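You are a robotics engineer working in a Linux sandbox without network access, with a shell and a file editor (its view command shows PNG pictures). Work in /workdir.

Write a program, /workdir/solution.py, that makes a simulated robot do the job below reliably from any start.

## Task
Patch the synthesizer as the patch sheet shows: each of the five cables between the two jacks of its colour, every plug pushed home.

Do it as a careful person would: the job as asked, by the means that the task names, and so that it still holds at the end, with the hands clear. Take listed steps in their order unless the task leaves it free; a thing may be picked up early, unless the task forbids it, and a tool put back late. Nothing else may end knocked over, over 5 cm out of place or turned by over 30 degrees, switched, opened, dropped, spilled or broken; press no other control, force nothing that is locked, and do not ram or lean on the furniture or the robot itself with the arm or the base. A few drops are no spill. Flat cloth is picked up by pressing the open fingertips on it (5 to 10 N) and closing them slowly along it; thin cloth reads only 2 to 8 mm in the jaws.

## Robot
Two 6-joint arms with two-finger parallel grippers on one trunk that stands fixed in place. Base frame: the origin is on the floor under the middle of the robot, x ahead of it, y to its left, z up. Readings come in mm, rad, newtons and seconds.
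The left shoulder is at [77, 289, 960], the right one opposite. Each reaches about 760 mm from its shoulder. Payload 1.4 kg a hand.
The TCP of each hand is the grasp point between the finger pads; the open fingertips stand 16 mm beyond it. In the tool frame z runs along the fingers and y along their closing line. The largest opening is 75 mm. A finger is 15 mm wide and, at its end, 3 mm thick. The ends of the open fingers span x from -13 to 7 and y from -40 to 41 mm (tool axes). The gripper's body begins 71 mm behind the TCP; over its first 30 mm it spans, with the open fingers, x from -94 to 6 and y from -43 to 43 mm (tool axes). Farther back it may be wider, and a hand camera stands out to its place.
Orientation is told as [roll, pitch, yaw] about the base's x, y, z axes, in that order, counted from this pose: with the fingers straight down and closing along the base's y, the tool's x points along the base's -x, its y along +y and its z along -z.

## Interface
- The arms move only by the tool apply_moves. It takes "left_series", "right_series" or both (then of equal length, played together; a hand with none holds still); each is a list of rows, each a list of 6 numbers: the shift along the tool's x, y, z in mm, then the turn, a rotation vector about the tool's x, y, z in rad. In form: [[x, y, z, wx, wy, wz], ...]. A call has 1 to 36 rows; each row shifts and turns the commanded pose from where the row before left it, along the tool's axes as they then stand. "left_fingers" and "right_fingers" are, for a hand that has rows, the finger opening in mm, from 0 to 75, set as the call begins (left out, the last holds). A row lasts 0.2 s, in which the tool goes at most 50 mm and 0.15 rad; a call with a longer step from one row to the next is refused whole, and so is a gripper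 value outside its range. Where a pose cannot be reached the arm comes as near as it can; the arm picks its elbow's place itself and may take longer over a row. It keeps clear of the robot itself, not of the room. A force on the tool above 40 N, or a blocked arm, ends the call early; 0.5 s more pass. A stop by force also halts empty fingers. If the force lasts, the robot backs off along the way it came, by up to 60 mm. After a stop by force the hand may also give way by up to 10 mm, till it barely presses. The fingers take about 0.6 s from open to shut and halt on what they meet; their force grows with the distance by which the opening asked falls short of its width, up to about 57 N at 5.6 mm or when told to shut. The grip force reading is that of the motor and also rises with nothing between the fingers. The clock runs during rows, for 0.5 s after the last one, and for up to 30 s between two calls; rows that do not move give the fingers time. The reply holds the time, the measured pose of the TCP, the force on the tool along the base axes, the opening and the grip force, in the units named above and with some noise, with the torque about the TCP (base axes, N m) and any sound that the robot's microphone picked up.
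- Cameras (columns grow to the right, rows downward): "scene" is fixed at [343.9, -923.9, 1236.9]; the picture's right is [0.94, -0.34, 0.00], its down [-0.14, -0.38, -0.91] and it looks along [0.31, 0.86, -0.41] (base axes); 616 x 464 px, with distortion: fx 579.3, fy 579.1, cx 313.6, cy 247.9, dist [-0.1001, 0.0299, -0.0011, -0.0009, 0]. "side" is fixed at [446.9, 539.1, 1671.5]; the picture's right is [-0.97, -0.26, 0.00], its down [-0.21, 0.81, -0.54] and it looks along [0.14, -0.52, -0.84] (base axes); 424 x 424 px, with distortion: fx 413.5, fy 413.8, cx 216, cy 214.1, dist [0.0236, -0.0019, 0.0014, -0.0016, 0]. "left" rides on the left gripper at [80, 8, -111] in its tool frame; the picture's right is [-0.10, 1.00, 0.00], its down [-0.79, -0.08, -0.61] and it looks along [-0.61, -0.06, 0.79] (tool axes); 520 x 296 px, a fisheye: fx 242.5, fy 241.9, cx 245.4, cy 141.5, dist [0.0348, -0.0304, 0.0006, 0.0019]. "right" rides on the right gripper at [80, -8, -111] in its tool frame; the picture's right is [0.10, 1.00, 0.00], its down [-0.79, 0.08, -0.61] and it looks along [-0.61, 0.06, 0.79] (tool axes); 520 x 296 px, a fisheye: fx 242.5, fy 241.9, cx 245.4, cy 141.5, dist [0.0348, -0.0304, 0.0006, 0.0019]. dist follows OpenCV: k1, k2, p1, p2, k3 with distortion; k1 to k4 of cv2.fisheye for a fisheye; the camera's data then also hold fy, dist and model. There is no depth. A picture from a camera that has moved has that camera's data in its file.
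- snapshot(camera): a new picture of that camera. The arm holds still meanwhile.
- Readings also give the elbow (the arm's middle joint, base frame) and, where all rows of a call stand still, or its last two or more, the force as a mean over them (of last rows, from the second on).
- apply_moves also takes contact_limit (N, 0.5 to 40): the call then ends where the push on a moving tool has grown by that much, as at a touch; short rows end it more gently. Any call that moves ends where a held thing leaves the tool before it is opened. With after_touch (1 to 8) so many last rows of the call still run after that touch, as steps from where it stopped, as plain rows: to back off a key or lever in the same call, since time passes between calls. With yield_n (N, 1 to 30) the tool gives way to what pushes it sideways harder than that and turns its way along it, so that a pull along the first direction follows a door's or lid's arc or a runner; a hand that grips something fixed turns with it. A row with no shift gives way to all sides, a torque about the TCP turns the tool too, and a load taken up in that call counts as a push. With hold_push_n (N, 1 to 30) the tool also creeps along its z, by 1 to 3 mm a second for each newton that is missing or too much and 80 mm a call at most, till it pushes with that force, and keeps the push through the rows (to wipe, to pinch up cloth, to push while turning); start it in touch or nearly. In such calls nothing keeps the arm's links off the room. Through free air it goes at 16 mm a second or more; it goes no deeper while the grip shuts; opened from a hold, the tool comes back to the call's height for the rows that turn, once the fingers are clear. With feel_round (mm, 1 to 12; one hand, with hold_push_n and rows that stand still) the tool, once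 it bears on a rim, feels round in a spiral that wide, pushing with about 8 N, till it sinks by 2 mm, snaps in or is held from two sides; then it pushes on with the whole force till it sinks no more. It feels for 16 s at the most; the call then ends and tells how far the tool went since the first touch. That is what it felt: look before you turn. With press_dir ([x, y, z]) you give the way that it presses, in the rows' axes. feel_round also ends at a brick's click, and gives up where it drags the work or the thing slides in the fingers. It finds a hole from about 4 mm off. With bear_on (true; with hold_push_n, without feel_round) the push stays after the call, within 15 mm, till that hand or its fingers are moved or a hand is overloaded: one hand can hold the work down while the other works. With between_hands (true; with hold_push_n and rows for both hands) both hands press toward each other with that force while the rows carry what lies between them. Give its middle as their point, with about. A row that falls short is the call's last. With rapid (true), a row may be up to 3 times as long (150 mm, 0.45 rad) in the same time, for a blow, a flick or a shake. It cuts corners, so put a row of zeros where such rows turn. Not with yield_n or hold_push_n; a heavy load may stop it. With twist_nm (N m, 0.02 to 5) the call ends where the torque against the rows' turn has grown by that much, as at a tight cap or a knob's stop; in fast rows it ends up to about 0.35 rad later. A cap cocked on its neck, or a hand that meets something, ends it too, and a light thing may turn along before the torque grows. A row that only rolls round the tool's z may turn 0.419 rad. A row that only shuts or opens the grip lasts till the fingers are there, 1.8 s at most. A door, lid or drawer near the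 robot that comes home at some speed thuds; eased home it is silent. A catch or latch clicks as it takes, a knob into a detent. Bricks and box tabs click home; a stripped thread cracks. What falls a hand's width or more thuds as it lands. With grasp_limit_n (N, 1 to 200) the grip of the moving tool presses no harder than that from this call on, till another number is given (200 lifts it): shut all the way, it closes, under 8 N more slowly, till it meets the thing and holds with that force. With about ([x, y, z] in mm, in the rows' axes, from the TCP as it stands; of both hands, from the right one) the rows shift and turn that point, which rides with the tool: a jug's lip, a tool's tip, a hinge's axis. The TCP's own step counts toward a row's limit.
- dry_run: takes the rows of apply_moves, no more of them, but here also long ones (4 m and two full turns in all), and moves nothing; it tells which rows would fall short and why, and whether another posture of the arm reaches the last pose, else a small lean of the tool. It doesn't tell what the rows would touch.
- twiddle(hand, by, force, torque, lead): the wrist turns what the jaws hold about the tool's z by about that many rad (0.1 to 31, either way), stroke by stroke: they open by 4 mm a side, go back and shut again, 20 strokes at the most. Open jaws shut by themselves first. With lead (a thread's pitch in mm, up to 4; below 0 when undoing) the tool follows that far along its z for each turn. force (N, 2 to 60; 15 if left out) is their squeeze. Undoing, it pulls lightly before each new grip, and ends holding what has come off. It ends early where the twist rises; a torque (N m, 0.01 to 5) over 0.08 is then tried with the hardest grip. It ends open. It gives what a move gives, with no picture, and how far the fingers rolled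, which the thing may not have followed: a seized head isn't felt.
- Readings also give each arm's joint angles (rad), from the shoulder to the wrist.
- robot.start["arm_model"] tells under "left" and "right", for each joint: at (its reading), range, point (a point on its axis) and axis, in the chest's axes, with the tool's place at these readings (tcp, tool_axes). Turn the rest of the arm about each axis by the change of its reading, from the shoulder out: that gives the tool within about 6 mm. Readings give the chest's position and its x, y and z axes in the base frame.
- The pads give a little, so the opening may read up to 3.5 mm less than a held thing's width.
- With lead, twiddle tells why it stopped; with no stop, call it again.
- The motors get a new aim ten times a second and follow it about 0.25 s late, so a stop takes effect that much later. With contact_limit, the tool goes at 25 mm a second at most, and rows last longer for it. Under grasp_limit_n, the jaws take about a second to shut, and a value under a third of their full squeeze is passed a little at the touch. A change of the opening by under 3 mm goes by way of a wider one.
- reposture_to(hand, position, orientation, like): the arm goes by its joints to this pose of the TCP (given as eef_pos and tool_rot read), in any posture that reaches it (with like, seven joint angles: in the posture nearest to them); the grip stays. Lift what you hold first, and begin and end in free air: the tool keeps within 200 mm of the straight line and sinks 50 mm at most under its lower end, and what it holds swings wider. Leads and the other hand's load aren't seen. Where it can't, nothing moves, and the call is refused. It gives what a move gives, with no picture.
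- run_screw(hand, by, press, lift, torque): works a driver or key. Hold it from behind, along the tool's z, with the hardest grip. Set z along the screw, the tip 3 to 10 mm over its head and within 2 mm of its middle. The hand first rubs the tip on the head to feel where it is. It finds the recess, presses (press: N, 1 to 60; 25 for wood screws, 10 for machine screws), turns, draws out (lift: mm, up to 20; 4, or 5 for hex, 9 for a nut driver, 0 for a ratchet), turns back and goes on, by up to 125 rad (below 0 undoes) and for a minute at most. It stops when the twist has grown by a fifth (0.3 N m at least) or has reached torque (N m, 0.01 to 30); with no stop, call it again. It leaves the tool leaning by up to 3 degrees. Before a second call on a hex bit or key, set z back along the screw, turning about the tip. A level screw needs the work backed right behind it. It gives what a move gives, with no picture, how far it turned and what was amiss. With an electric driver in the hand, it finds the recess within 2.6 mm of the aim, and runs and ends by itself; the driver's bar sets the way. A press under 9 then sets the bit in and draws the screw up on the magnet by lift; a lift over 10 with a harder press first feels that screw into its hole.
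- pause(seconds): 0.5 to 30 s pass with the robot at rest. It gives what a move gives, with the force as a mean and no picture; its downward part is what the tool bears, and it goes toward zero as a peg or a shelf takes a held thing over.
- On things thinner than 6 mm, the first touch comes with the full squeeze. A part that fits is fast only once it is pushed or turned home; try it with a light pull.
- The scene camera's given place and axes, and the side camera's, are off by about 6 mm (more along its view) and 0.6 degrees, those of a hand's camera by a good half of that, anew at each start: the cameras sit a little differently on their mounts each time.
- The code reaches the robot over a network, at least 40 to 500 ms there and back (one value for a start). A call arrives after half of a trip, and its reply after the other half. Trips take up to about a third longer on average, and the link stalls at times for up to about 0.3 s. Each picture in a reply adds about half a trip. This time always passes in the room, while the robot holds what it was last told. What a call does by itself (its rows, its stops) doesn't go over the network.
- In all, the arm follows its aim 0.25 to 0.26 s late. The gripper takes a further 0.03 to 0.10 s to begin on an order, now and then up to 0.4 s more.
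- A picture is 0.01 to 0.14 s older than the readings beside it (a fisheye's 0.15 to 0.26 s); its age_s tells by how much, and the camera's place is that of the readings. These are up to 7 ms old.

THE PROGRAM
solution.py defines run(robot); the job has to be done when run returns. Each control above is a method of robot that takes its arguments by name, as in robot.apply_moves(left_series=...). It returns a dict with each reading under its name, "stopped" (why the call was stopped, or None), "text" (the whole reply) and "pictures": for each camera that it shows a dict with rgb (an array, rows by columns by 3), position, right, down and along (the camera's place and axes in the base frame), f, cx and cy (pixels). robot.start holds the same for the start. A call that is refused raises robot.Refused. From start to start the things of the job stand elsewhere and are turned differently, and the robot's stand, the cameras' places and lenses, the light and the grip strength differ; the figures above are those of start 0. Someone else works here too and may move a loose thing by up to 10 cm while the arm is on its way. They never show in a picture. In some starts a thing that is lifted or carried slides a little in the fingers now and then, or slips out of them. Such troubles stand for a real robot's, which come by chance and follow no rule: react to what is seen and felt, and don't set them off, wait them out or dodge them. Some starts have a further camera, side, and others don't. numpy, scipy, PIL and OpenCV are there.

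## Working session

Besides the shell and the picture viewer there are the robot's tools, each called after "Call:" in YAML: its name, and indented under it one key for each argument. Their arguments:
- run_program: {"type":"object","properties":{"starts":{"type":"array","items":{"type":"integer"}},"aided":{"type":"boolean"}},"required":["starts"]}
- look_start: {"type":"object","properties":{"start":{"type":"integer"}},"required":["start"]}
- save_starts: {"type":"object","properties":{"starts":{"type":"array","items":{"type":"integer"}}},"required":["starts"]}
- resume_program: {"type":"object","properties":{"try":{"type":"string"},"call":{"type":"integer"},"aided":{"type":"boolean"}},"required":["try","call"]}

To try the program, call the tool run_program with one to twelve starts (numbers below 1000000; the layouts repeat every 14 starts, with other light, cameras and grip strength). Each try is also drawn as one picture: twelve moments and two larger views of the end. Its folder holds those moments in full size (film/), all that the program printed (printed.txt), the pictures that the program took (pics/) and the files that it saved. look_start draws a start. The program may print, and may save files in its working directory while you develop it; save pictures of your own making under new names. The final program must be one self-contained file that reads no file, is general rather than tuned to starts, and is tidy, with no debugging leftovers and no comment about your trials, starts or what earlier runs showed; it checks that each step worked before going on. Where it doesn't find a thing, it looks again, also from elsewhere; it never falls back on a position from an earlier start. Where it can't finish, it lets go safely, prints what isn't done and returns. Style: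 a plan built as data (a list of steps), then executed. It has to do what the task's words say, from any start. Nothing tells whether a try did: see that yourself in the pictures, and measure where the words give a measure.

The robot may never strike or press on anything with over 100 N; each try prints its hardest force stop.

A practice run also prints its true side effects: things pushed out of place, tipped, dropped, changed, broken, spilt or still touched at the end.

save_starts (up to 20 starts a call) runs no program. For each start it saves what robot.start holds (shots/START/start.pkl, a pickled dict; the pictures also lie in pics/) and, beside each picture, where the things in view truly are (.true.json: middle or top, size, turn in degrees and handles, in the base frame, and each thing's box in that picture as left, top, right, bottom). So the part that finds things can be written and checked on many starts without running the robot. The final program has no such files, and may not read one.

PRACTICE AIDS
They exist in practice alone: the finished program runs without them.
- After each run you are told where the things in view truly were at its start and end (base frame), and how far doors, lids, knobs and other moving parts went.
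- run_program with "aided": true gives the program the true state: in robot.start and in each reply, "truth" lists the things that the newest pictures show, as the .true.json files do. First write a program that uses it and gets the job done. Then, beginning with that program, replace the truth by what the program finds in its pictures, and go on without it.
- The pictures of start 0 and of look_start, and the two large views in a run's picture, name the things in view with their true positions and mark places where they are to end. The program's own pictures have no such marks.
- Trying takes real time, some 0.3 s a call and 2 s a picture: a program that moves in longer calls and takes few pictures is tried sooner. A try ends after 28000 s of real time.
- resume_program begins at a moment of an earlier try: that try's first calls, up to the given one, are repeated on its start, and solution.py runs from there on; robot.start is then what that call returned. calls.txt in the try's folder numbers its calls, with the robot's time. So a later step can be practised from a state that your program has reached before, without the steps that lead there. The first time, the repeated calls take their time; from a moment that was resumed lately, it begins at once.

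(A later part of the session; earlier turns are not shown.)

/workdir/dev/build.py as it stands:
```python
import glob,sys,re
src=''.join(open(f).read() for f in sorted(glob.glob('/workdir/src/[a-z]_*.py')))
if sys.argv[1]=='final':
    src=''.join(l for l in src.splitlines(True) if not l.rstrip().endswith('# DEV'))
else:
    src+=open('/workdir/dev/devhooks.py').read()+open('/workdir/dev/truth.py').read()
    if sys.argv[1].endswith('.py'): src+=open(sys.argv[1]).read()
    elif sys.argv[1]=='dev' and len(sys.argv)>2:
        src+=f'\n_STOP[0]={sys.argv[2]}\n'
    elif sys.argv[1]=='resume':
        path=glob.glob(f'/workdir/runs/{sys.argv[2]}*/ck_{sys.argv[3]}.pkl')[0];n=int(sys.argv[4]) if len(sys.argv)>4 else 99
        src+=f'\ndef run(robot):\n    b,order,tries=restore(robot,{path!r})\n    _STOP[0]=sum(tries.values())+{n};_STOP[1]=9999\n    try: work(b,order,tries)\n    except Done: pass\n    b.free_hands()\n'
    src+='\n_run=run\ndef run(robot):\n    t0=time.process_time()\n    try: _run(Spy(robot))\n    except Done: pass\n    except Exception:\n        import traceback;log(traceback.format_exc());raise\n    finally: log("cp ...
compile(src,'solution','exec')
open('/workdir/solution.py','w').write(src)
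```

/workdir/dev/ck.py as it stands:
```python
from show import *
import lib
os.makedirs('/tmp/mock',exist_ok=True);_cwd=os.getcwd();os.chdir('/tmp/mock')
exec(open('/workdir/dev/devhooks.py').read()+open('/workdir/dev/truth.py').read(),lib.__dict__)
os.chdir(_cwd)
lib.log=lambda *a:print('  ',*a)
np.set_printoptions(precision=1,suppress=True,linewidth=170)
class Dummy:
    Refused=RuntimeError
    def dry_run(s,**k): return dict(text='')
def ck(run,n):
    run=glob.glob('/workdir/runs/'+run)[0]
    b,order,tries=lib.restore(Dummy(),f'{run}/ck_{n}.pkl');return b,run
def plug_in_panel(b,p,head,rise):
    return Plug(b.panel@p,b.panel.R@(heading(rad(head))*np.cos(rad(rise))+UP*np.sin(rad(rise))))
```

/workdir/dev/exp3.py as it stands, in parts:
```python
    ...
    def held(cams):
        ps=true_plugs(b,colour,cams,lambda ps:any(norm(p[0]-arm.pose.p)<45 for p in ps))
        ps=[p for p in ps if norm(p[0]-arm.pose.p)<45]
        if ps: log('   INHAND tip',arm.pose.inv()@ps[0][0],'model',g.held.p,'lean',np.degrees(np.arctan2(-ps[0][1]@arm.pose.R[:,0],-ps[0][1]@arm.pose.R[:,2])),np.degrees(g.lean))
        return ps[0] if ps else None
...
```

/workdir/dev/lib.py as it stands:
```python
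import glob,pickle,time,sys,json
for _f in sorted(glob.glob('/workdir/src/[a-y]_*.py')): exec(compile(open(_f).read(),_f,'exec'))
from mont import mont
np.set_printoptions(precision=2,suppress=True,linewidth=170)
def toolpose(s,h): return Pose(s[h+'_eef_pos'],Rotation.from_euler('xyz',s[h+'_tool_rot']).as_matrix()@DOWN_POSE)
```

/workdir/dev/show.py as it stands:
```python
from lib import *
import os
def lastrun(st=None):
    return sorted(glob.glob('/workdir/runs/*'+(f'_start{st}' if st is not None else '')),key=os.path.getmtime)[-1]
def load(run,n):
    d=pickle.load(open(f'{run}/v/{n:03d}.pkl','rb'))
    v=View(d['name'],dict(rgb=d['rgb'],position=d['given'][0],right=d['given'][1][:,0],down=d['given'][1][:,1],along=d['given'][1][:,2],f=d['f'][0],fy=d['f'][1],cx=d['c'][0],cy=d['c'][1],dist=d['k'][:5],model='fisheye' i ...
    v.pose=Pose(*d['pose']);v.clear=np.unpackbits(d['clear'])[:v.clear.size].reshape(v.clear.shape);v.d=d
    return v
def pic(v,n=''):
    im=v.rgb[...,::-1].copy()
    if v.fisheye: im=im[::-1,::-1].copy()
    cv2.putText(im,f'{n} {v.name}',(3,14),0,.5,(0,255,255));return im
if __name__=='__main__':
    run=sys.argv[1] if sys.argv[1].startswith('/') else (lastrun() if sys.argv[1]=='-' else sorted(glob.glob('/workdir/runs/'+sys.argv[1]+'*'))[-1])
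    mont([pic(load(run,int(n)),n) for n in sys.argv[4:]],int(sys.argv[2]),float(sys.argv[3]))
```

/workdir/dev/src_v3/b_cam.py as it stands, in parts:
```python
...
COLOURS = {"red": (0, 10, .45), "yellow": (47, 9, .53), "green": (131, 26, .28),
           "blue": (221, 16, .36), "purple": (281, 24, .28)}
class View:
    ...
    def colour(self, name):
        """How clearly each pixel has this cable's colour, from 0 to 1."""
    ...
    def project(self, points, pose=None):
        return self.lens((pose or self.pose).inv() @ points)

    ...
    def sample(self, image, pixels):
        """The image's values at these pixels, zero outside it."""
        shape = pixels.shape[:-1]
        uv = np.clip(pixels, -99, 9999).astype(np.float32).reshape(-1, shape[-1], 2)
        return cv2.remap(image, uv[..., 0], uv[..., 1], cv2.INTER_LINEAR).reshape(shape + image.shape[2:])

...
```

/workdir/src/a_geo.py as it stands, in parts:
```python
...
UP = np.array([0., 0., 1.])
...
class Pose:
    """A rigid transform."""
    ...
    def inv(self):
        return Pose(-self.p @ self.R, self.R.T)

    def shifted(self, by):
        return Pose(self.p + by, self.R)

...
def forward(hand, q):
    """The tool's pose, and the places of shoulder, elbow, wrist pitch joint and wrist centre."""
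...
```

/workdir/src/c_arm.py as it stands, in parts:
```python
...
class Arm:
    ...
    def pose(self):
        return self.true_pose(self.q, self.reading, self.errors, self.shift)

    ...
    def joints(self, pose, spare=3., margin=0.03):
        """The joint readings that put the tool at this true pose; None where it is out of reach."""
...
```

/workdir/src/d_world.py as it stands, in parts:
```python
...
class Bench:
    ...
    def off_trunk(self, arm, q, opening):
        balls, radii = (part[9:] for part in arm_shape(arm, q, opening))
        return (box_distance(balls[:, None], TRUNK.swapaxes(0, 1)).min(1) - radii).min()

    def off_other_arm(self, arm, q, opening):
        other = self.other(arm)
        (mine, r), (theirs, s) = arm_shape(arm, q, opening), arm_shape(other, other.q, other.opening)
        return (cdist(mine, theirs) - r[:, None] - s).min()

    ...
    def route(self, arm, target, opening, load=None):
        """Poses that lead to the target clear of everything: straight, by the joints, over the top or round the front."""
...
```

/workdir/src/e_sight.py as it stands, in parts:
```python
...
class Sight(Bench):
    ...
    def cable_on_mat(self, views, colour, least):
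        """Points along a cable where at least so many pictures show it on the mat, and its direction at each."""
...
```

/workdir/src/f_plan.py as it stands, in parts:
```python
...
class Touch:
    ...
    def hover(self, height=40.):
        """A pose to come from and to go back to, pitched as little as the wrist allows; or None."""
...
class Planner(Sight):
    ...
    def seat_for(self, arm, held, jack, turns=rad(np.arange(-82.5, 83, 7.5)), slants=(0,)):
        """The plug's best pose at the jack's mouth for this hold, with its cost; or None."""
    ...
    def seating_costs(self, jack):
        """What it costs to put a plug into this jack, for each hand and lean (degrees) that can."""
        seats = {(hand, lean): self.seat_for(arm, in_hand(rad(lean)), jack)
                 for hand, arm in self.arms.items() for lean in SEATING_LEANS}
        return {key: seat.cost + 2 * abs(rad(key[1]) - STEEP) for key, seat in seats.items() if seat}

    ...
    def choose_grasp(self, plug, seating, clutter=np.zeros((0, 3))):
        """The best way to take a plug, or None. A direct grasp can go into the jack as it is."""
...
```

```bash
cd /workdir && sed -n 330,600p src/g_work.py; cat src/z_run.py
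```

```text
    def fit_hold(self, colour, view, outlines, spread):
        """Fit the held plug to a new picture and to earlier outlines. Gives the outlines that show it."""
        self.check_grip()
        if view is None or view.doubt > 1.5:
            return outlines
        tried = outlines + [Outline(view, colour, self.holder.pose, self.held)]
        held, shown = fit_upright(tried, self.held, FINGERS_FROM + 6, spread)
        axis = held.R[:, 2]  # DEV
        log(f"hold {held.p} was {self.held.p} lean {np.degrees(np.arctan2(-axis[0], -axis[2])):.1f} side {np.degrees(axis[1]):.1f} {shown} from {self.panel.inv() @ view.pose.p}")  # DEV
        if not shown[-1]:
            return outlines
        self.held = held
        check_hand(self, self.holder, colour, held, False)  # DEV
        return list(itertools.compress(tried, shown))

    def measure_hold(self, colour):
        """Find how the plug sits in the hand, from two looks of the other. Gives the outlines."""
        arm, views, outlines = self.holder, [], []
        for _ in range(4):
            view = self.watch(self.other(arm), arm.pose @ self.held @ [0, 0, PIN + 2], views)
            views += [view] if view else []
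            outlines = self.fit_hold(colour, view, outlines, self.spread)
            if len(outlines) > 1:
                break
        if not outlines:
            raise Trouble("the plug does not show in the hand")
        return outlines

    def line_up(self, colour, mouth, outlines):
        """Bring the pin just over the jack, as the other hand's camera sees it. Gives the shift that the command needs."""
        arm, trim = self.holder, 0.
        for _ in range(3):
            trim = arm.approach(mouth.shifted(5 * UP) @ self.held.inv(), UP, .6, trim)
            before = self.held
            self.fit_hold(colour, self.look(self.other(arm)), outlines[:-1], HOLD_SPREAD / 2)
            if norm(((arm.pose @ self.held.p) - (arm.pose @ before.p))[:2]) < .6:
                break
        return trim

    def enter(self, mouth, trim):
        """Let the pin down into the jack, lightly. Tells whether it is in."""
        arm = self.holder
        tool = (mouth @ self.held.inv()).shifted(trim)
        arm.play([arm.pressing(tool.shifted(h * UP), self.held.p, max(-h / 2.5, 0)) for h in (3, 1, -1, -3, -5, -7)], rest=3)
        log("enter tip", arm.pose @ self.held.p - mouth.p, arm.force)  # DEV
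        return (arm.pose @ self.held.p - mouth.p)[2] < -4.8 and arm.force[2] < 8

    def push(self, mouth, most):
        """Push the entered plug straight down, harder and harder, up to this force. Tells whether it snapped."""
        arm, held, before = self.holder, self.held, self.ear.home
        entered = arm.pose @ held.p

        def at(height):
            return Pose([*entered[:2], mouth.p[2] + height], mouth.R) @ held.inv()

        for force in range(5, most + 1, 3):
            depth = max((arm.pose @ held.p - mouth.p)[2] - 1.5, HOME - 3)
            arm.line(arm.pressing(at(depth), held.p, force), rest=3)
            log("push", force, "tip", arm.pose @ held.p - mouth.p, arm.force, self.ear.home - before)  # DEV
            if self.ear.home > before or norm(arm.force) > force + 10:
                break
        arm.line(at(max((arm.pose @ held.p - mouth.p)[2], HOME)), rest=2)
        return self.ear.home > before

    def grip_anew(self, mouth):
        """Take a fresh hold of the plug that stands in the jack, as steep as the arm allows. Gives the upright mouth."""
        arm, tip = self.holder, self.holder.pose @ self.held.p
        upright = Pose(mouth.p, rot([0, 0, azimuth(mouth.R[:, 0])]))
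        plug = Pose([*tip[:2], max(tip[2], mouth.p[2] + ENTERED - 2)], upright.R)
        for held in (in_hand(rad(lean)) for lean in (65, 70, 75, 80)):
            if all(self.can_take(arm, plug.shifted(h * UP) @ held.inv(), NARROW, 5, .08) for h in (0, HOME - ENTERED)):
                arm.line(arm.pose, rest=2)
                arm.grip(16)
                arm.line(plug @ held.inv(), step=4, rest=2)
                arm.line((plug @ held.inv()).shifted(.7 * (plug.p - arm.pose @ held.p)), rest=2)
                arm.grip(0)
                self.held = held
                log("regrip", arm.pose @ held.p - plug.p)  # DEV
                self.check_grip()
                return upright
        return mouth

    def push_home(self, mouth):
        """Push the entered plug till it snaps, with a fresh hold where it jams or the hand lacks room. Tells whether it did."""
        tips, rest = self.clearance(self.holder, mouth.shifted(HOME * UP) @ self.held.inv(), NARROW)
        snapped = self.push(mouth, 17 if tips > 2 and rest > 7 else 5)
        for most in (17, 17, 20):
            if not snapped:
                mouth = self.grip_anew(mouth)
                snapped = self.push(mouth, most)
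        self.withdraw()
        return snapped

    def withdraw(self):
        """Let go of a plug that stands in a jack."""
        arm = self.holder
        self.let_go(arm, NARROW, self.raised(arm, arm.pose @ Pose([0, 0, -22]), 6, NARROW))
        arm.line(self.raised(arm, arm.pose @ Pose([0, 0, -15]), 55, NARROW), step=20)

    def carry(self, colour, jack, target):
        """Take the held plug to a pose over its jack; over the top of the standing cables if its own spans them."""
        arm, anchor = self.holder, self.anchor(colour)
        self.park(self.other(arm))
        if anchor is not None and norm(anchor - self.panel @ jack_place(jack)) > 2 * PITCH < norm(target.p - arm.pose.p):
            for pose in (arm.pose, target):
                way = (pose.p - anchor) * [1, 1, 0]
                high = Pose(anchor + way * min(1, 190 / norm(way)) + 215 * UP, pose.R)
                self.travel(arm, self.raised(arm, high, 0, 12), load=self.held.p)
                film(self)  # DEV
        self.travel(arm, target, load=self.held.p)

    def insert(self, colour, jack):
        """Carry the held plug to its jack and push it in. Tells whether it snapped."""
        arm, slants = self.holder, rad([0, -2, 2, -4, 4, -6, 6])
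        for probe in PROBES:
            seat = self.seat_for(arm, self.held, jack, slants=slants)
            if seat is None:
                raise Trouble("the plug sits too badly in the hand to reach its jack")
            log("mouth turn", np.degrees(seat.turn), seat.cost)  # DEV
            over = seat.mouth.shifted(16 * UP) @ self.held.inv()
            if norm(over.p - arm.pose.p) > 25 or norm(over.minus(arm.pose)[3:]) > .3:
                self.carry(colour, jack, over.shifted(24 * UP))
            arm.line(over, step=8, rest=3)
            outlines = self.measure_hold(colour)
            measured = self.seat_for(arm, self.held, jack, seat.turn + rad([0, -7.5, 7.5]), slants)
            if measured is None or norm(measured.mouth.p - seat.mouth.p) > 5:
                continue
            mouth = measured.mouth.shifted(measured.mouth.R @ probe)
            if self.enter(mouth, self.line_up(colour, mouth, outlines)):
                self.seated[jack] = colour
                return self.push_home(mouth)
            arm.line(arm.pose.shifted(12 * UP), step=6)
        raise Trouble("the pin does not find the jack")

    def gap_at(self, views, jack, colour):
        """How far the plug in a jack stands from home, and the evidence that there is one."""
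        place, fits = self.panel @ jack_place(jack), []

        def prior(plug):
            return np.r_[(plug.tip - place)[:2] / .4, (plug.tip[2] - place[2] - HOME) / 8, plug.back[:2] / .05]

        windows = [Window(view, colour, self.panel, place + 18 * UP) for view in views]
        for gap in (0, 6):
            plug = fit_plug(windows, Plug(place + (HOME + MIDDLE + gap) * UP, UP), prior)
            fits.append((plug_evidence(windows, plug), plug.tip[2] - place[2] - HOME))
        evidence, gap = max(fits)
        log(f"gap {jack} {gap:.1f} evidence {evidence:.2f} of {len(views)}")  # DEV
        check_seat(self, jack, colour)  # DEV
        return gap, evidence

    def inspect(self, jack, views):
        """How far the plug in a jack stands from home; None if there is none. New pictures are added to views."""
        spot = self.panel @ jack_place(jack) + 8 * UP
        for arm in sorted(2 * list(self.arms.values()), key=lambda arm: norm(spot - SHOULDER[arm.hand])):
            if len(views) > 1:
                gap, evidence = self.gap_at(views, jack, self.seated[jack])
                if abs(evidence) > .7:
                    return gap if evidence > 0 else None
            view = self.watch(arm, spot, views)
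            views += [view] if view else []
        return None

    def take_seated(self, jack, gap):
        """Take hold of a plug that stands in its jack, so far from home. Gives the pose at the jack's mouth."""
        colour = self.seated.pop(jack)
        seating = self.seating_costs(jack)
        hand, lean = min(seating, key=seating.get, default=(None, None))
        seat = hand and self.seat_for(self.arms[hand], in_hand(rad(lean)), jack)
        self.seated[jack] = colour
        if seat is None:
            raise Blocked("no hand gets at the seated plug")
        arm, held = self.arms[hand], in_hand(rad(lean))
        tool = seat.mouth.shifted((HOME + gap) * UP) @ held.inv()
        self.park(self.other(arm))
        self.travel(arm, self.raised(arm, tool @ Pose([0, 0, -30]), 40, NARROW), fingers=NARROW + 2)
        arm.approach(tool, -tool.R[:, 2], 1.5)
        arm.grip(0)
        self.holder, self.held, self.trail = arm, held, [tool.shifted(50 * UP)]
        self.check_grip()
        return seat.mouth

    def push_again(self, jack):
        """Push home a plug that stands in its jack. Tells whether it snapped."""
        gap = self.inspect(jack, [])
        if gap is None:
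            self.lying[self.seated.pop(jack)] = [Plug(self.panel @ jack_place(jack), UP)]
            raise Trouble("the plug does not stand in its jack")
        return self.push_home(self.take_seated(jack, np.clip(gap, 2, 6)))

    def unplug(self, colour, seating):
        """Pull the seated plug of a cable whose other plug cannot be had, and lay the whole cable out anew."""
        jack = next(jack for jack in self.seated if self.seated[jack] == colour)
        self.take_seated(jack, 0)
        arm, tool, before = self.holder, self.holder.pose, self.ear.home
        lay = self.choose_lay(arm, self.lean(), self.stages_for(colour, seating, tool.p, LANE))
        for force in range(4, 25, 4) if lay else ():
            if self.ear.home == before:
                arm.line(arm.pressing(tool.shifted(4 * UP), self.held.p, -force), rest=2)
        if self.ear.home == before:
            arm.line(tool, rest=2)
            self.withdraw()
            raise Blocked(f"the {colour} cable cannot be laid out anew")
        self.home.discard(jack)
        del self.seated[jack]
        arm.line(self.raised(arm, tool, 50, 12), step=10)
        self.bring_along(lay)
        self.lay(lay, colour)

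    def plug_in(self, colour, jack):
        """One try at getting a plug of this colour home in this jack; it may end with the cable only laid better."""
        if jack in self.seated:
            done = self.push_again(jack) or jack in self.doubted
        elif self.fetch(colour, jack):
            done = self.insert(colour, jack)
        else:
            return
        if not done:
            raise Trouble("the plug does not snap in")
        self.home.add(jack)
        if self.home.issuperset(self.patch[colour]):
            self.lying[colour] = []

    # -- when something has gone wrong

    def review(self):
        """If plugs were heard to pop, find the likeliest and take them as no longer home. Tells whether all was well."""
        popped, views = len(self.home) - self.ear.home, []
        if popped > 0:
            gaps = {jack: self.inspect(jack, views) for jack in self.home}
            ranked = sorted(gaps, key=lambda jack: 99 if gaps[jack] is None else gaps[jack] - 50 * (jack in self.doubted))
            self.home.difference_update(ranked[-popped:])
            self.doubted.update(jack for jack in ranked[-popped:] if gaps[jack] is not None)
            log("POPPED", ranked[-popped:], gaps)  # DEV
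        return popped <= 0

    def recover(self, colour, jack):
        """After a step has failed: take a held plug back the way it came and lay it down, and clear the hands."""
        arm = self.holder
        if arm and self.held and 7 < arm.opening < 14 and jack not in self.seated:
            with contextlib.suppress(Trouble):
                self.park(self.other(arm))
                reached = np.argmin([norm(pose.p - arm.pose.p) for pose in self.trail])
                arm.follow(self.trail[reached::-1], 15)
                lay = self.choose_lay(arm, self.lean(), self.stages_for(colour, self.seating_costs(jack), arm.pose.p))
                if lay:
                    self.lay(lay, colour)
        if self.holder and self.held:
            self.lying[colour] = [Plug([*arm.pose.p[:2], self.ground(arm.pose.p)], UP)]
        self.free_hands()

    def lowered(self, arm):
        """The pose straight below the hand from which a thing that it lets go has no way to fall."""
        pose = arm.pose
        for lower in (arm.pose.shifted(-depth * UP) for depth in range(10, 500, 10)):
            if (not self.can_take(arm, lower, WIDE) or min(self.clearance(arm, lower, WIDE)) < 15
                    or lower.p[2] < self.ground(lower.p) + 40):
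                break
            pose = lower
        return pose

    def free_hands(self):
        arm = self.holder
        if arm:
            with contextlib.suppress(Trouble):
                arm.line(self.lowered(arm) if arm.opening > .4 else arm.pose, step=15)
                self.let_go(arm, WIDE, self.raised(arm, arm.pose @ Pose([0, 0, -20]), 20, WIDE))
            self.holder = self.held = None
        for arm in 2 * list(self.arms.values()):
            with contextlib.suppress(Trouble):
                self.park(arm)


# ---------------------------------------------------------------- the plan

Step = namedtuple("Step", "text action colour jack")
MOST_TRIES = 18  # for each cable


def prepare(bench):
    """Find the synthesizer, calibrate both arms on it, see where the cables lie and read the sheet."""
    first_views = [bench.picture(name) for name in bench.fixed]
    bench.find_panel(first_views)
    for arm in bench.arms.values():
        bench.calibrate(arm)
    bench.settle_frames()
    bench.patch = bench.read_sheet(first_views + bench.survey())


def loose_end(bench, colour):
    """About where a cable's loose plugs lie (panel frame)."""
    return np.mean([bench.panel.inv() @ plug.middle for plug in bench.lying[colour]] or [np.zeros(3)], 0)


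def cable_order(bench):
    """The cables of one side, the inner one first; then any behind the synthesizer; then those of the other side.

    The first side is one that is much nearer to its arm, or else that toward which the plugs behind lie.
    """
    places = {colour: loose_end(bench, colour) for colour in bench.patch}
    behind = [colour for colour in places if abs(places[colour][1]) < CASE[1, 1]]
    beside = sorted((colour for colour in places if colour not in behind), key=lambda colour: abs(places[colour][1]))

    def reach(side):
        distances = [norm(bench.panel @ places[colour] - SHOULDER[HANDS[side < 0]]) for colour in beside if side * places[colour][1] > 0]
        return min(distances, default=999) - 90 * any(side * places[colour][1] > 0 for colour in behind)

    side = min((1, -1), key=reach)
    return list(dict.fromkeys([colour for colour in beside if side * places[colour][1] > 0] + behind + beside))


def make_plan(bench, order):
    """The steps that are left: cable by cable, the nearer jack first; but an IN jack waits for the OUT jack it would bar."""
    wanted, plan = {}, []
    for colour in order:
        side = np.sign(loose_end(bench, colour)[1])
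        for jack in sorted(bench.patch[colour], key=lambda jack: -side * jack_place(jack)[1]):
            if jack not in bench.home:
                wanted[jack] = colour
    while wanted:
        jack = next(jack for jack in wanted if jack[0] == "OUT" or ("OUT", jack[1]) not in wanted)
        colour = wanted.pop(jack)
        plan.append(Step(f"a {colour} plug into {jack[0]} jack {jack[1] + 1}", bench.plug_in, colour, jack))
    return plan


def postpone(bench, order, colour):
    """Let the next unfinished cable go first."""
    later = [other for other in order[order.index(colour) + 1:] if not bench.home.issuperset(bench.patch[other])]
    if later:
        order.remove(colour)
        order.insert(order.index(later[0]) + 1, colour)


def carry_out(bench, plan, order, tries):
    """Do the steps in turn, till one does not end with its plug home and all earlier ones still so."""
    for step in plan:
        checkpoint(bench, order, tries)  # DEV
        log("=========", step.text)  # DEV
        tries[step.colour] += 1
        try:
            step.action(step.colour, step.jack)
        except Trouble as trouble:
            log("TROUBLE", trouble)  # DEV
            print(f"{step.text}: {trouble}")
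            bench.recover(step.colour, step.jack)
            bench.setbacks[step.colour] += 1
            if isinstance(trouble, Blocked) or bench.setbacks[step.colour] % 5 == 0:
                postpone(bench, order, step.colour)
        if tries[step.colour] >= MOST_TRIES:
            order.remove(step.colour)
            return
        if not bench.review() or step.jack not in bench.home:
            return


def work(bench, order, tries):
    while plan := make_plan(bench, order):
        carry_out(bench, plan, order, tries)
        if not make_plan(bench, order):
            bench.free_hands()
            bench.review()


def run(robot):
    bench = Patcher(robot)
    try:
        prepare(bench)
        work(bench, cable_order(bench), Counter())
    except Trouble as trouble:
        print(trouble)
        bench.free_hands()
    left = [step.text for step in make_plan(bench, list(bench.patch))]
    print("Not done: " + "; ".join(left or ["the whole patch"]) if left or not bench.patch else "All plugs are home.")
```

```bash
cd /workdir && cat src/c_arm.py; cat src/a_geo.py
```

```text
# ---------------------------------------------------------------- arms

# What is unknown about an arm: six joint offsets, the camera's seat (six numbers), the sag of three joints,
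# and a shift of the whole arm.
ARM_SPREAD = np.r_[rad([.4, .4, .3, 3.2, 3.2, 3.2]), [3.] * 3, [rad(.35)] * 3, [rad(.35)] * 3, [2.5] * 3]
ZEROED_AT = np.array([0, .4, 1.5, np.pi - 1.9, 0, 0])  # the posture in which the offsets do not shift the tool
PLAY = np.diag([.6] * 3 + [rad(.2)] * 3) ** 2
STIFFNESS = 1000 * np.array([250., 400., 250., 14., 17., 17.])  # of the joints, in N mm a rad
STILL = [0.] * 6


def tool_reading(reply, hand):
    turn = Rotation.from_euler("xyz", reply[hand + "_tool_rot"]).as_matrix()
    return Pose(reply[hand + "_eef_pos"], turn @ DOWN_POSE)


def sagged(q, errors):
    """The true joint angles behind the read ones."""
    lean = np.sin(np.cumsum(q[1:4]))
    load = np.array([lean @ [1, .7, .3], lean @ [0, .7, .3], lean[2]])
    return q + errors[:6] + np.r_[0, errors[12:15] * load, 0, 0]


def arm_shift(errors):
    wrist = np.r_[0, 0, 0, errors[3:6]]
    return forward("left", ZEROED_AT)[0].p - forward("left", ZEROED_AT + wrist)[0].p + errors[15:]


def between(a, b, step=35., turn=0.11):
    """Poses from a (left out) straight to b."""
    d = b.minus(a)
    n = max(1, int(np.ceil(max(norm(d[:3]) / step, norm(d[3:]) / turn))))
    return [a.nudged(d * (i + 1) / n) for i in range(n)]


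class Ear:
    """Counts the plugs that are home by their sounds: a snap as one goes in, a pop as one comes out."""

    def __init__(self):
        self.home = 0

    def listen(self, reply):
        for line in reply["text"].splitlines():
            if line.startswith("heard"):
                self.home += line.count("snap") - line.count("pop")
        return reply


class Arm:
    """One arm, moved in true poses: its joint errors are learnt from where its camera sees the panel."""

    def __init__(self, robot, hand, ear, make_way):
        self.robot, self.hand, self.ear, self.make_way = robot, hand, ear, make_way
        self.sightings = []
        self.believe(np.zeros(len(ARM_SPREAD)))
        self.read(robot.start)
        self.lens = View(hand, robot.start["pictures"][hand])
        self.mount = self.reading.inv() @ self.lens.given
        self.reset_command()

    def believe(self, errors):
        self.errors, self.shift = errors, arm_shift(errors)

    def read(self, reply):
        hand = self.hand
        self.angles = j = [float(angle) for angle in reply[hand + "_joint angles"]]
        mirror = -1 if hand == "left" else 1
        self.q = np.array([mirror * j[0], j[1], j[3], j[4], mirror * (np.pi / 2 - j[5]), mirror * j[6]])
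        self.reading = tool_reading(reply, hand)
        self.force = np.array(reply[hand + "_ft_force"], float)
        self.opening = reply[hand + "_gripper_width"]

    def reset_command(self):
        """Make the place where the hand is its command, from which the next rows count."""
        self.command = self.reading
        turn = Rotation.from_matrix(self.reading.R @ DOWN_POSE.T).as_euler("xyz")
        with contextlib.suppress(self.robot.Refused):
            self.read(self.ear.listen(self.robot.reposture_to(
                hand=self.hand, position=self.reading.p.tolist(), orientation=turn.tolist(), like=self.angles)))

    def true_pose(self, q, reading, errors, shift):
        return (forward(self.hand, sagged(q, errors))[0] @ forward(self.hand, q)[0].inv() @ reading).shifted(shift)

    @property
    def pose(self):
        return self.true_pose(self.q, self.reading, self.errors, self.shift)

    @property
    def aim(self):
        """The true pose that the present command stands for."""
        return self.true_pose(self.q, self.command, self.errors, self.shift)

    @property
    def camera(self):
        """The camera's pose in the tool frame."""
        return self.mount.nudged(self.errors[6:12])

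    def joints(self, pose, spare=3., margin=0.03):
        """The joint readings that put the tool at this true pose; None where it is out of reach."""
        model, left_over = inverse(self.hand, pose.shifted(-self.shift))
        if model is None or left_over < spare:
            return None
        real, left_over = inverse(self.hand, pose)
        if left_over < spare or not within_range(real, margin):
            return None
        q = 2 * model - sagged(model, self.errors)
        q += model - sagged(q, self.errors)
        return q if within_range(q, margin) and q[2] > 0.24 + 3 * margin else None

    def misfit(self, errors, drift=Pose()):
        """How far the pictures disagree with these errors, in units of their uncertainty, if the panel drifts so."""
        camera, shift = self.mount.nudged(errors[6:12]), arm_shift(errors)
        return np.concatenate([errors / ARM_SPREAD] + [
            weight @ ((drift @ panel).inv() @ self.true_pose(q, reading, errors, shift) @ camera).minus(seen)
            for q, reading, panel, seen, weight in self.sightings])

    def add_sighting(self, panel, seen, info):
        """Learn from a picture that was taken from the pose seen in the panel frame."""
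        weight = np.linalg.cholesky(np.linalg.inv(np.linalg.inv(info + 1e-4 * np.eye(6)) + PLAY)).T
        self.sightings = self.sightings[:6] + self.sightings[6:][-14:] + [[self.q, self.reading, panel, seen, weight]]
        self.believe(ARM_SPREAD * least_squares(lambda z: self.misfit(z * ARM_SPREAD), self.errors / ARM_SPREAD,
                                                loss="soft_l1", f_scale=2, max_nfev=4).x)

    def rows(self, commands):
        """The rows that lead from the present command through these."""
        return [[float(v) for v in np.r_[(b.p - a.p) @ a.R, rotvec(a.R.T @ b.R)]]
                for a, b in zip([self.command] + commands, commands)]

    def commands(self, poses):
        """The commands, a row apart, that take the tool through these true poses."""
        commands = [self.command]
        for pose in poses:
            q = self.joints(pose, -3, -.02)
            if q is None:
                raise Trouble(f"the {self.hand} arm cannot reach its way")
            commands += between(commands[-1], forward(self.hand, q)[0], 48, 0.145)
        return commands[1:]

    def objection(self, poses):
        """What the robot itself has against this way; empty if nothing."""
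        commands = self.commands(poses)
        rows = self.rows(commands[::-1 - len(commands) // 36][::-1])
        try:
            text = self.ear.listen(self.robot.dry_run(**{self.hand + "_series": rows}))["text"]
        except self.robot.Refused:
            return ""
        return text if "fall short" in text else ""

    def play(self, poses, fingers=None, rest=1):
        """Go through these true poses, a row each, and stand still for some more."""
        if poses:
            self.make_way(self, poses)
        commands = self.commands(poses)
        rows = self.rows(commands) + [STILL] * rest
        grip = {} if fingers is None else {self.hand + "_fingers": float(fingers)}
        for first in range(0, len(rows), 36):
            try:
                reply = self.robot.apply_moves(**{self.hand + "_series": rows[first:first + 36]}, **grip)
            except self.robot.Refused as refusal:
                self.reset_command()
                raise Trouble(f"a move was refused: {refusal}")
            self.read(self.ear.listen(reply))
            log(f"  {self.hand} t={reply['t']} rows={len(rows)} at={self.pose.p} err={self.reading.p - ([self.command] + commands)[-1].p} F={self.force} w={self.opening} {grip} {reply['stopped'] or ''}")  # DEV
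            if reply["stopped"] or "out of reach" in reply["text"]:
                self.reset_command()
                raise Trouble(f"the {self.hand} arm was stopped: {reply['stopped'] or 'out of reach'}")
        self.command = commands[-1] if commands else self.command

    def follow(self, poses, step, **options):
        """Go through these poses in steps of at most this length."""
        self.play([pose for a, b in zip([self.aim] + poses, poses) for pose in between(a, b, step)], **options)

    def line(self, target, step=35., **options):
        self.follow([target], step, **options)

    def grip(self, opening):
        self.play([], fingers=opening, rest=5)

    def approach(self, target, way, tolerance, trim=0.):
        """Come to a pose, always along the same way, till it is met. Gives the shift that the command needs."""
        for _ in range(3):
            lead_in = between(self.aim, target.shifted(trim + 12 * way), 15)
            self.play(lead_in + [target.shifted(trim + d * way) for d in (8, 5, 2, 0)], rest=2)
            error = target.p - self.pose.p
            trim = trim + .8 * error
            if norm(error - way * (error @ way)) < tolerance:
                break
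        return trim

    def pressing(self, pose, point, force):
        """The pose to command so that the soft joints, at this pose, press a point of the tool straight down."""
        q = inverse(self.hand, pose)[0]
        if q is None:
            raise Trouble(f"the {self.hand} arm cannot reach its way")
        heights = [(forward(self.hand, q + d)[0] @ point)[2] for d in np.vstack([np.zeros(6), 1e-4 * np.eye(6)])]
        bend = -force * (np.array(heights[1:]) - heights[0]) / 1e-4 / STIFFNESS
        poses = (forward(self.hand, q + share * bend)[0] for share in (1, .7, .4))
        return next((bent for bent in poses if self.joints(bent, 0, 0) is not None), pose)
"""Patch the synthesizer as its patch sheet shows.

Lengths are mm and angles rad, unless a name or comment says degrees. The panel frame has its origin on the
panel in the middle of the OUT row; x points to the knobs, y to the left, z up.
"""
import contextlib
import functools
import heapq
import itertools
from collections import Counter, namedtuple

import cv2
import numpy as np
from scipy import ndimage
from scipy.optimize import least_squares
from scipy.spatial.distance import cdist
from scipy.spatial.transform import Rotation

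HANDS = ("left", "right")
UP = np.array([0., 0., 1.])
DOWN_POSE = np.diag([-1., 1., -1.])
rad = np.radians


class Trouble(Exception):
    """A step did not work."""


class Blocked(Trouble):
    """A step cannot be done as things lie now."""


# ---------------------------------------------------------------- geometry

def unit(v):
    v = np.asarray(v, float)
    return v / np.maximum(np.linalg.norm(v, axis=-1, keepdims=True), 1e-12)


def norm(v):
    return np.linalg.norm(v, axis=-1)


def rot(v):
    angle = np.sqrt(v[0] ** 2 + v[1] ** 2 + v[2] ** 2)
    if angle < 1e-12:
        return np.eye(3)
    k = np.array([[0, -v[2], v[1]], [v[2], 0, -v[0]], [-v[1], v[0], 0]]) / angle
    return np.eye(3) + np.sin(angle) * k + (1 - np.cos(angle)) * k @ k


def rotvec(R):
    return Rotation.from_matrix(R).as_rotvec()


def wrap(angle):
    return (angle + np.pi) % (2 * np.pi) - np.pi


def heading(angle):
    return np.array([np.cos(angle), np.sin(angle), 0.])


def azimuth(v):
    return np.arctan2(v[1], v[0])


class Pose:
    """A rigid transform."""

    def __init__(self, p=(0, 0, 0), R=None):
        self.p = np.array(p, float)
        self.R = np.eye(3) if R is None else R

    def __matmul__(self, other):
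        if isinstance(other, Pose):
            return Pose(self.p + self.R @ other.p, self.R @ other.R)
        return np.asarray(other, float) @ self.R.T + self.p

    def inv(self):
        return Pose(-self.p @ self.R, self.R.T)

    def shifted(self, by):
        return Pose(self.p + by, self.R)

    def nudged(self, d):
        """Shifted by d[:3] and turned about its own origin by d[3:], both in the parent's axes."""
        return Pose(self.p + d[:3], rot(d[3:]) @ self.R)

    def minus(self, other):
        return np.r_[self.p - other.p, rotvec(self.R @ other.R.T)]


def tool_axes(yaw, tilt):
    """Fingers closing level, turned to the heading yaw and tilted from straight down toward it."""
    return rot([0, 0, yaw]) @ rot([0, -tilt, 0]) @ DOWN_POSE


# ---------------------------------------------------------------- arm kinematics

SHOULDER = {"left": np.array([60., 300., 960.]), "right": np.array([60., -300., 960.])}
JOINT_RANGE = np.array([[-2.58, 2.58], [-1.535, 2.059], [0.035, 3.054],
                        [-1.535, 1.535], [-1.535, 1.535], [-2.059, 2.059]])
UPPER_ARM, FOREARM, WRIST_LINK, WRIST_TO_TCP = 264., np.array([-60., 0., 245.]), 74., np.array([44., 0., 166.3])


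def forward(hand, q):
    """The tool's pose, and the places of shoulder, elbow, wrist pitch joint and wrist centre."""
    A = rot([0, 0, q[0]])
    points = [SHOULDER[hand] + A @ [20, 0, 0]]
    for angle, link in zip(q[1:4], ([0, 0, UPPER_ARM], FOREARM, [0, 0, WRIST_LINK])):
        A = A @ rot([0, angle, 0])
        points.append(points[-1] + A @ link)
    A = A @ rot([-q[4], 0, 0]) @ rot([0, 0, q[5]])
    return Pose(points[-1] + A @ WRIST_TO_TCP, A), np.array(points)


def inverse(hand, pose):
    """Joint angles for a pose (None if too far) and the reach that is left over."""
    wrist = pose.p - pose.R @ WRIST_TO_TCP - SHOULDER[hand]
    swing = azimuth(wrist)
    out, side, z = heading(swing), heading(swing + np.pi / 2), pose.R[:, 2]
    link = unit(z - side * (z @ side))
    joint = wrist - WRIST_LINK * link
    r, h = joint @ out - 20, joint[2]
    span, a, b = np.hypot(r, h), UPPER_ARM, norm(FOREARM)
    if not 60 < span < a + b:
        return None, a + b - span
    lift = np.arctan2(r, h) - np.arccos((a * a + span * span - b * b) / (2 * a * span))
    elbow = np.pi - np.arccos((a * a + b * b - span * span) / (2 * a * b)) + np.arctan2(-FOREARM[0], FOREARM[2])
    x0 = np.cross(side, link)
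    roll = np.arctan2(pose.R[:, 0] @ np.cross(z, x0), pose.R[:, 0] @ x0)
    pitch = wrap(np.arctan2(link @ out, link[2]) - lift - elbow)
    return np.array([swing, lift, elbow, pitch, np.arcsin(np.clip(z @ side, -1, 1)), roll]), a + b - span


def within_range(q, margin):
    return q is not None and bool(np.all((q > JOINT_RANGE[:, 0] + margin) & (q < JOINT_RANGE[:, 1] - margin)))


# Sections of a finger: z, x from, x to, thickness (tool axes).
FINGER = ((16, -5, 6, 3), (-25, -43, 7, 14), (-52, -72, 7, 26), (-54, -94, 7, 28), (-70, -94, 7, 28))


def finger_corners(side, opening):
    return np.array([[[x, side * (opening / 2 + y), z] for x in (x0, x1) for y in (0, thick)]
                     for z, x0, x1, thick in FINGER], float)


def inside_hand(points, opening, margin):
    """Which points (tool frame) lie in the fingers or the gripper's body."""
    x, y, z = np.moveaxis(points, -1, 0)
    levels, backs, fronts, thick = np.array(FINGER[::-1], float).T
    inner = np.where(z > levels[0], opening / 2 - margin, -1)
    return ((z < levels[-1] + margin) & (z > -200) & (x < np.interp(z, levels, fronts) + margin)
            & (x > np.interp(z, levels, backs) - 1.4 * margin)
            & (abs(y) > inner) & (abs(y) < opening / 2 + np.interp(z, levels, thick) + margin))
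```

```bash
cd /workdir/dev && cat > t40.py <<'EOF'
from ck import *
b,run=ck('016_start16',251);b.strewn={}
p=plug_in_panel(b,[-88.1,-160.7,-27.7],-1,63);s=b.seating_costs(('IN',4))
g=b.choose_grasp(p,s)
for a in b.arms.values():
    a.objection=lambda p:''
a=b.arms['right']
print(b.seated, b.panel.inv()@b.arms['left'].pose.p)
a.q=a.joints(g.hover());a.reading=a.command=forward('right',a.q)[0]
for jack in (('OUT',2),('IN',4),('OUT',0)):
    seat=b.seat_for(a,g.held,jack)
    if seat is None: print(jack,'no seat');continue
    T=seat.mouth.shifted(40*UP)@g.held.inv()
    q=a.joints(T,.5,.01);print(jack,q,b.off_trunk(a,q,12),b.off_other_arm(a,q,12))
    t=time.time();r=b.route(a,T,12,g.held.p);print(time.time()-t,r and np.round([b.panel.inv()@x.p for x in r]).tolist())
for n in (58,65,67,82):
    v=load(run,n);A=v.d['arms']['left'];spots=Pose(*A['pose'])@np.array(list(itertools.product(range(-4, 9, 2), range(-6, 7, 2), range(14, 24, 2))))
    print(n,v.sample(v.colour('purple'),v.project(spots)).mean())
vs=[load(run,n) for n in range(13,19)]
for c in COLOURS:
    t=time.time();q=b.panel.inv()@b.cable_on_mat(vs,c,1)[0];print(c,len(q),q.min(0) if len(q) else '',q.max(0) if len(q) else '',round(time.time()-t,1))
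EOF
python t40.py 2>&1 | cut -c1-400
```

```text
   grasp right lean 70 roll 0 skew 0 bite 6.0 direct True cost 5.0 room 9.1 open 28.0 deeper -2.0 clutter 0/0
{('OUT', 4): 'green', ('OUT', 3): 'blue', ('IN', 3): 'green'} [-104.3  122.3  100.3]
('OUT', 2) [ 0.7  0.6  2.  -0.6 -0.6  0.3] 163.23853119472219 8.39270807091004
0.0021047592163085938 None
('IN', 4) [ 0.6  0.3  2.5 -0.8 -0.5  0.3] 110.15562417864524 98.48344256175126
0.10376787185668945 [[-118.0, -142.0, 31.0], [-115.0, -125.0, 46.0], [-111.0, -107.0, 61.0], [-107.0, -90.0, 76.0], [-104.0, -72.0, 91.0], [-81.0, -72.0, 83.0], [-59.0, -72.0, 76.0]]
('OUT', 0) [ 0.9  0.8  1.6 -0.3 -0.8  0.4] 164.8724573044016 -46.74804367747219
0.0018758773803710938 None
58 0.20363142
65 0.2921262
67 0.33900508
82 0.20785032
red 57 [-60.2 307.  -49.5] [131.7 361.7 -49.5] 0.4
yellow 60 [-61.6 208.7 -49.5] [132.4 267.1 -49.5] 0.4
green 61 [ -63.3 -266.8  -49.5] [ 130.6 -210.7  -49.5] 0.4
blue 53 [ -63.4 -362.3  -49.5] [ 128.8 -305.7  -49.5] 0.4
purple 52 [160.1 -96.3 -49.5] [217.9 101.7 -49.5] 0.4
```

```bash
cd /workdir && python dev/build.py dev && grep -n "_STOP" solution.py | head && cat dev/devhooks.py | head -90
```

```text
2424:    if index>=_STOP[0] or _TRUTH.get('t',0)>_STOP[1]: log('CUT');raise Done()
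2426:_STOP=[999,1550]
import pickle, time, os
np.set_printoptions(precision=1, suppress=True, linewidth=200)
_LOGF = open('log.txt', 'a')
def log(*a):
    print(*a, file=_LOGF, flush=True)
_N = [0]
_TRUTH = {}
def dump(view, bench):
    _N[0] += 1
    os.makedirs('v', exist_ok=True)
    d = dict(name=view.name, rgb=view.rgb, f=view.f, c=view.c, k=view.k, fisheye=view.fisheye, pose=(view.pose.p, view.pose.R), given=(view.given.p, view.given.R), clear=np.packbits(view.clear),
             panel=bench.panel and (bench.panel.p, bench.panel.R), seated=dict(bench.seated), truth=_TRUTH.get('last'),
             arms={h: dict(q=a.q, reading=(a.reading.p, a.reading.R), errors=a.errors, opening=a.opening, pose=(a.pose.p, a.pose.R), camera=(a.camera.p, a.camera.R)) for h, a in bench.arms.items()})
    pickle.dump(d, open(f'v/{_N[0]:03d}.pkl', 'wb'))
    if bench.face.learnt and not bench.seated: pickle.dump(bench.face.__dict__, open('v/face.pkl', 'wb'))
    log(f'[pic {_N[0]} {view.name}]')
class Spy:
    def __init__(s, robot): s.r = robot; s.start = robot.start; s.Refused = robot.Refused; s.n = 0
    def __getattr__(s, k):
        f = getattr(s.r, k)
        def g(**kw):
            r = f(**kw); s.n += 1; _TRUTH['t'] = r.get('t') or _TRUTH.get('t', 0)
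            if k == 'snapshot': _TRUTH['last'] = r.get('truth')
            extra = [l for l in r.get('text', '').split('\n') if not any(l.startswith(x) for x in ('t:', 'left_', 'right_', 'chest', 'taken', 'left joints', 'right joints'))]
            extra = [l for l in extra if not l.startswith(('every row', 'stops so far'))]
            if extra: log('   TEXT', extra)
            return r
        return g
```

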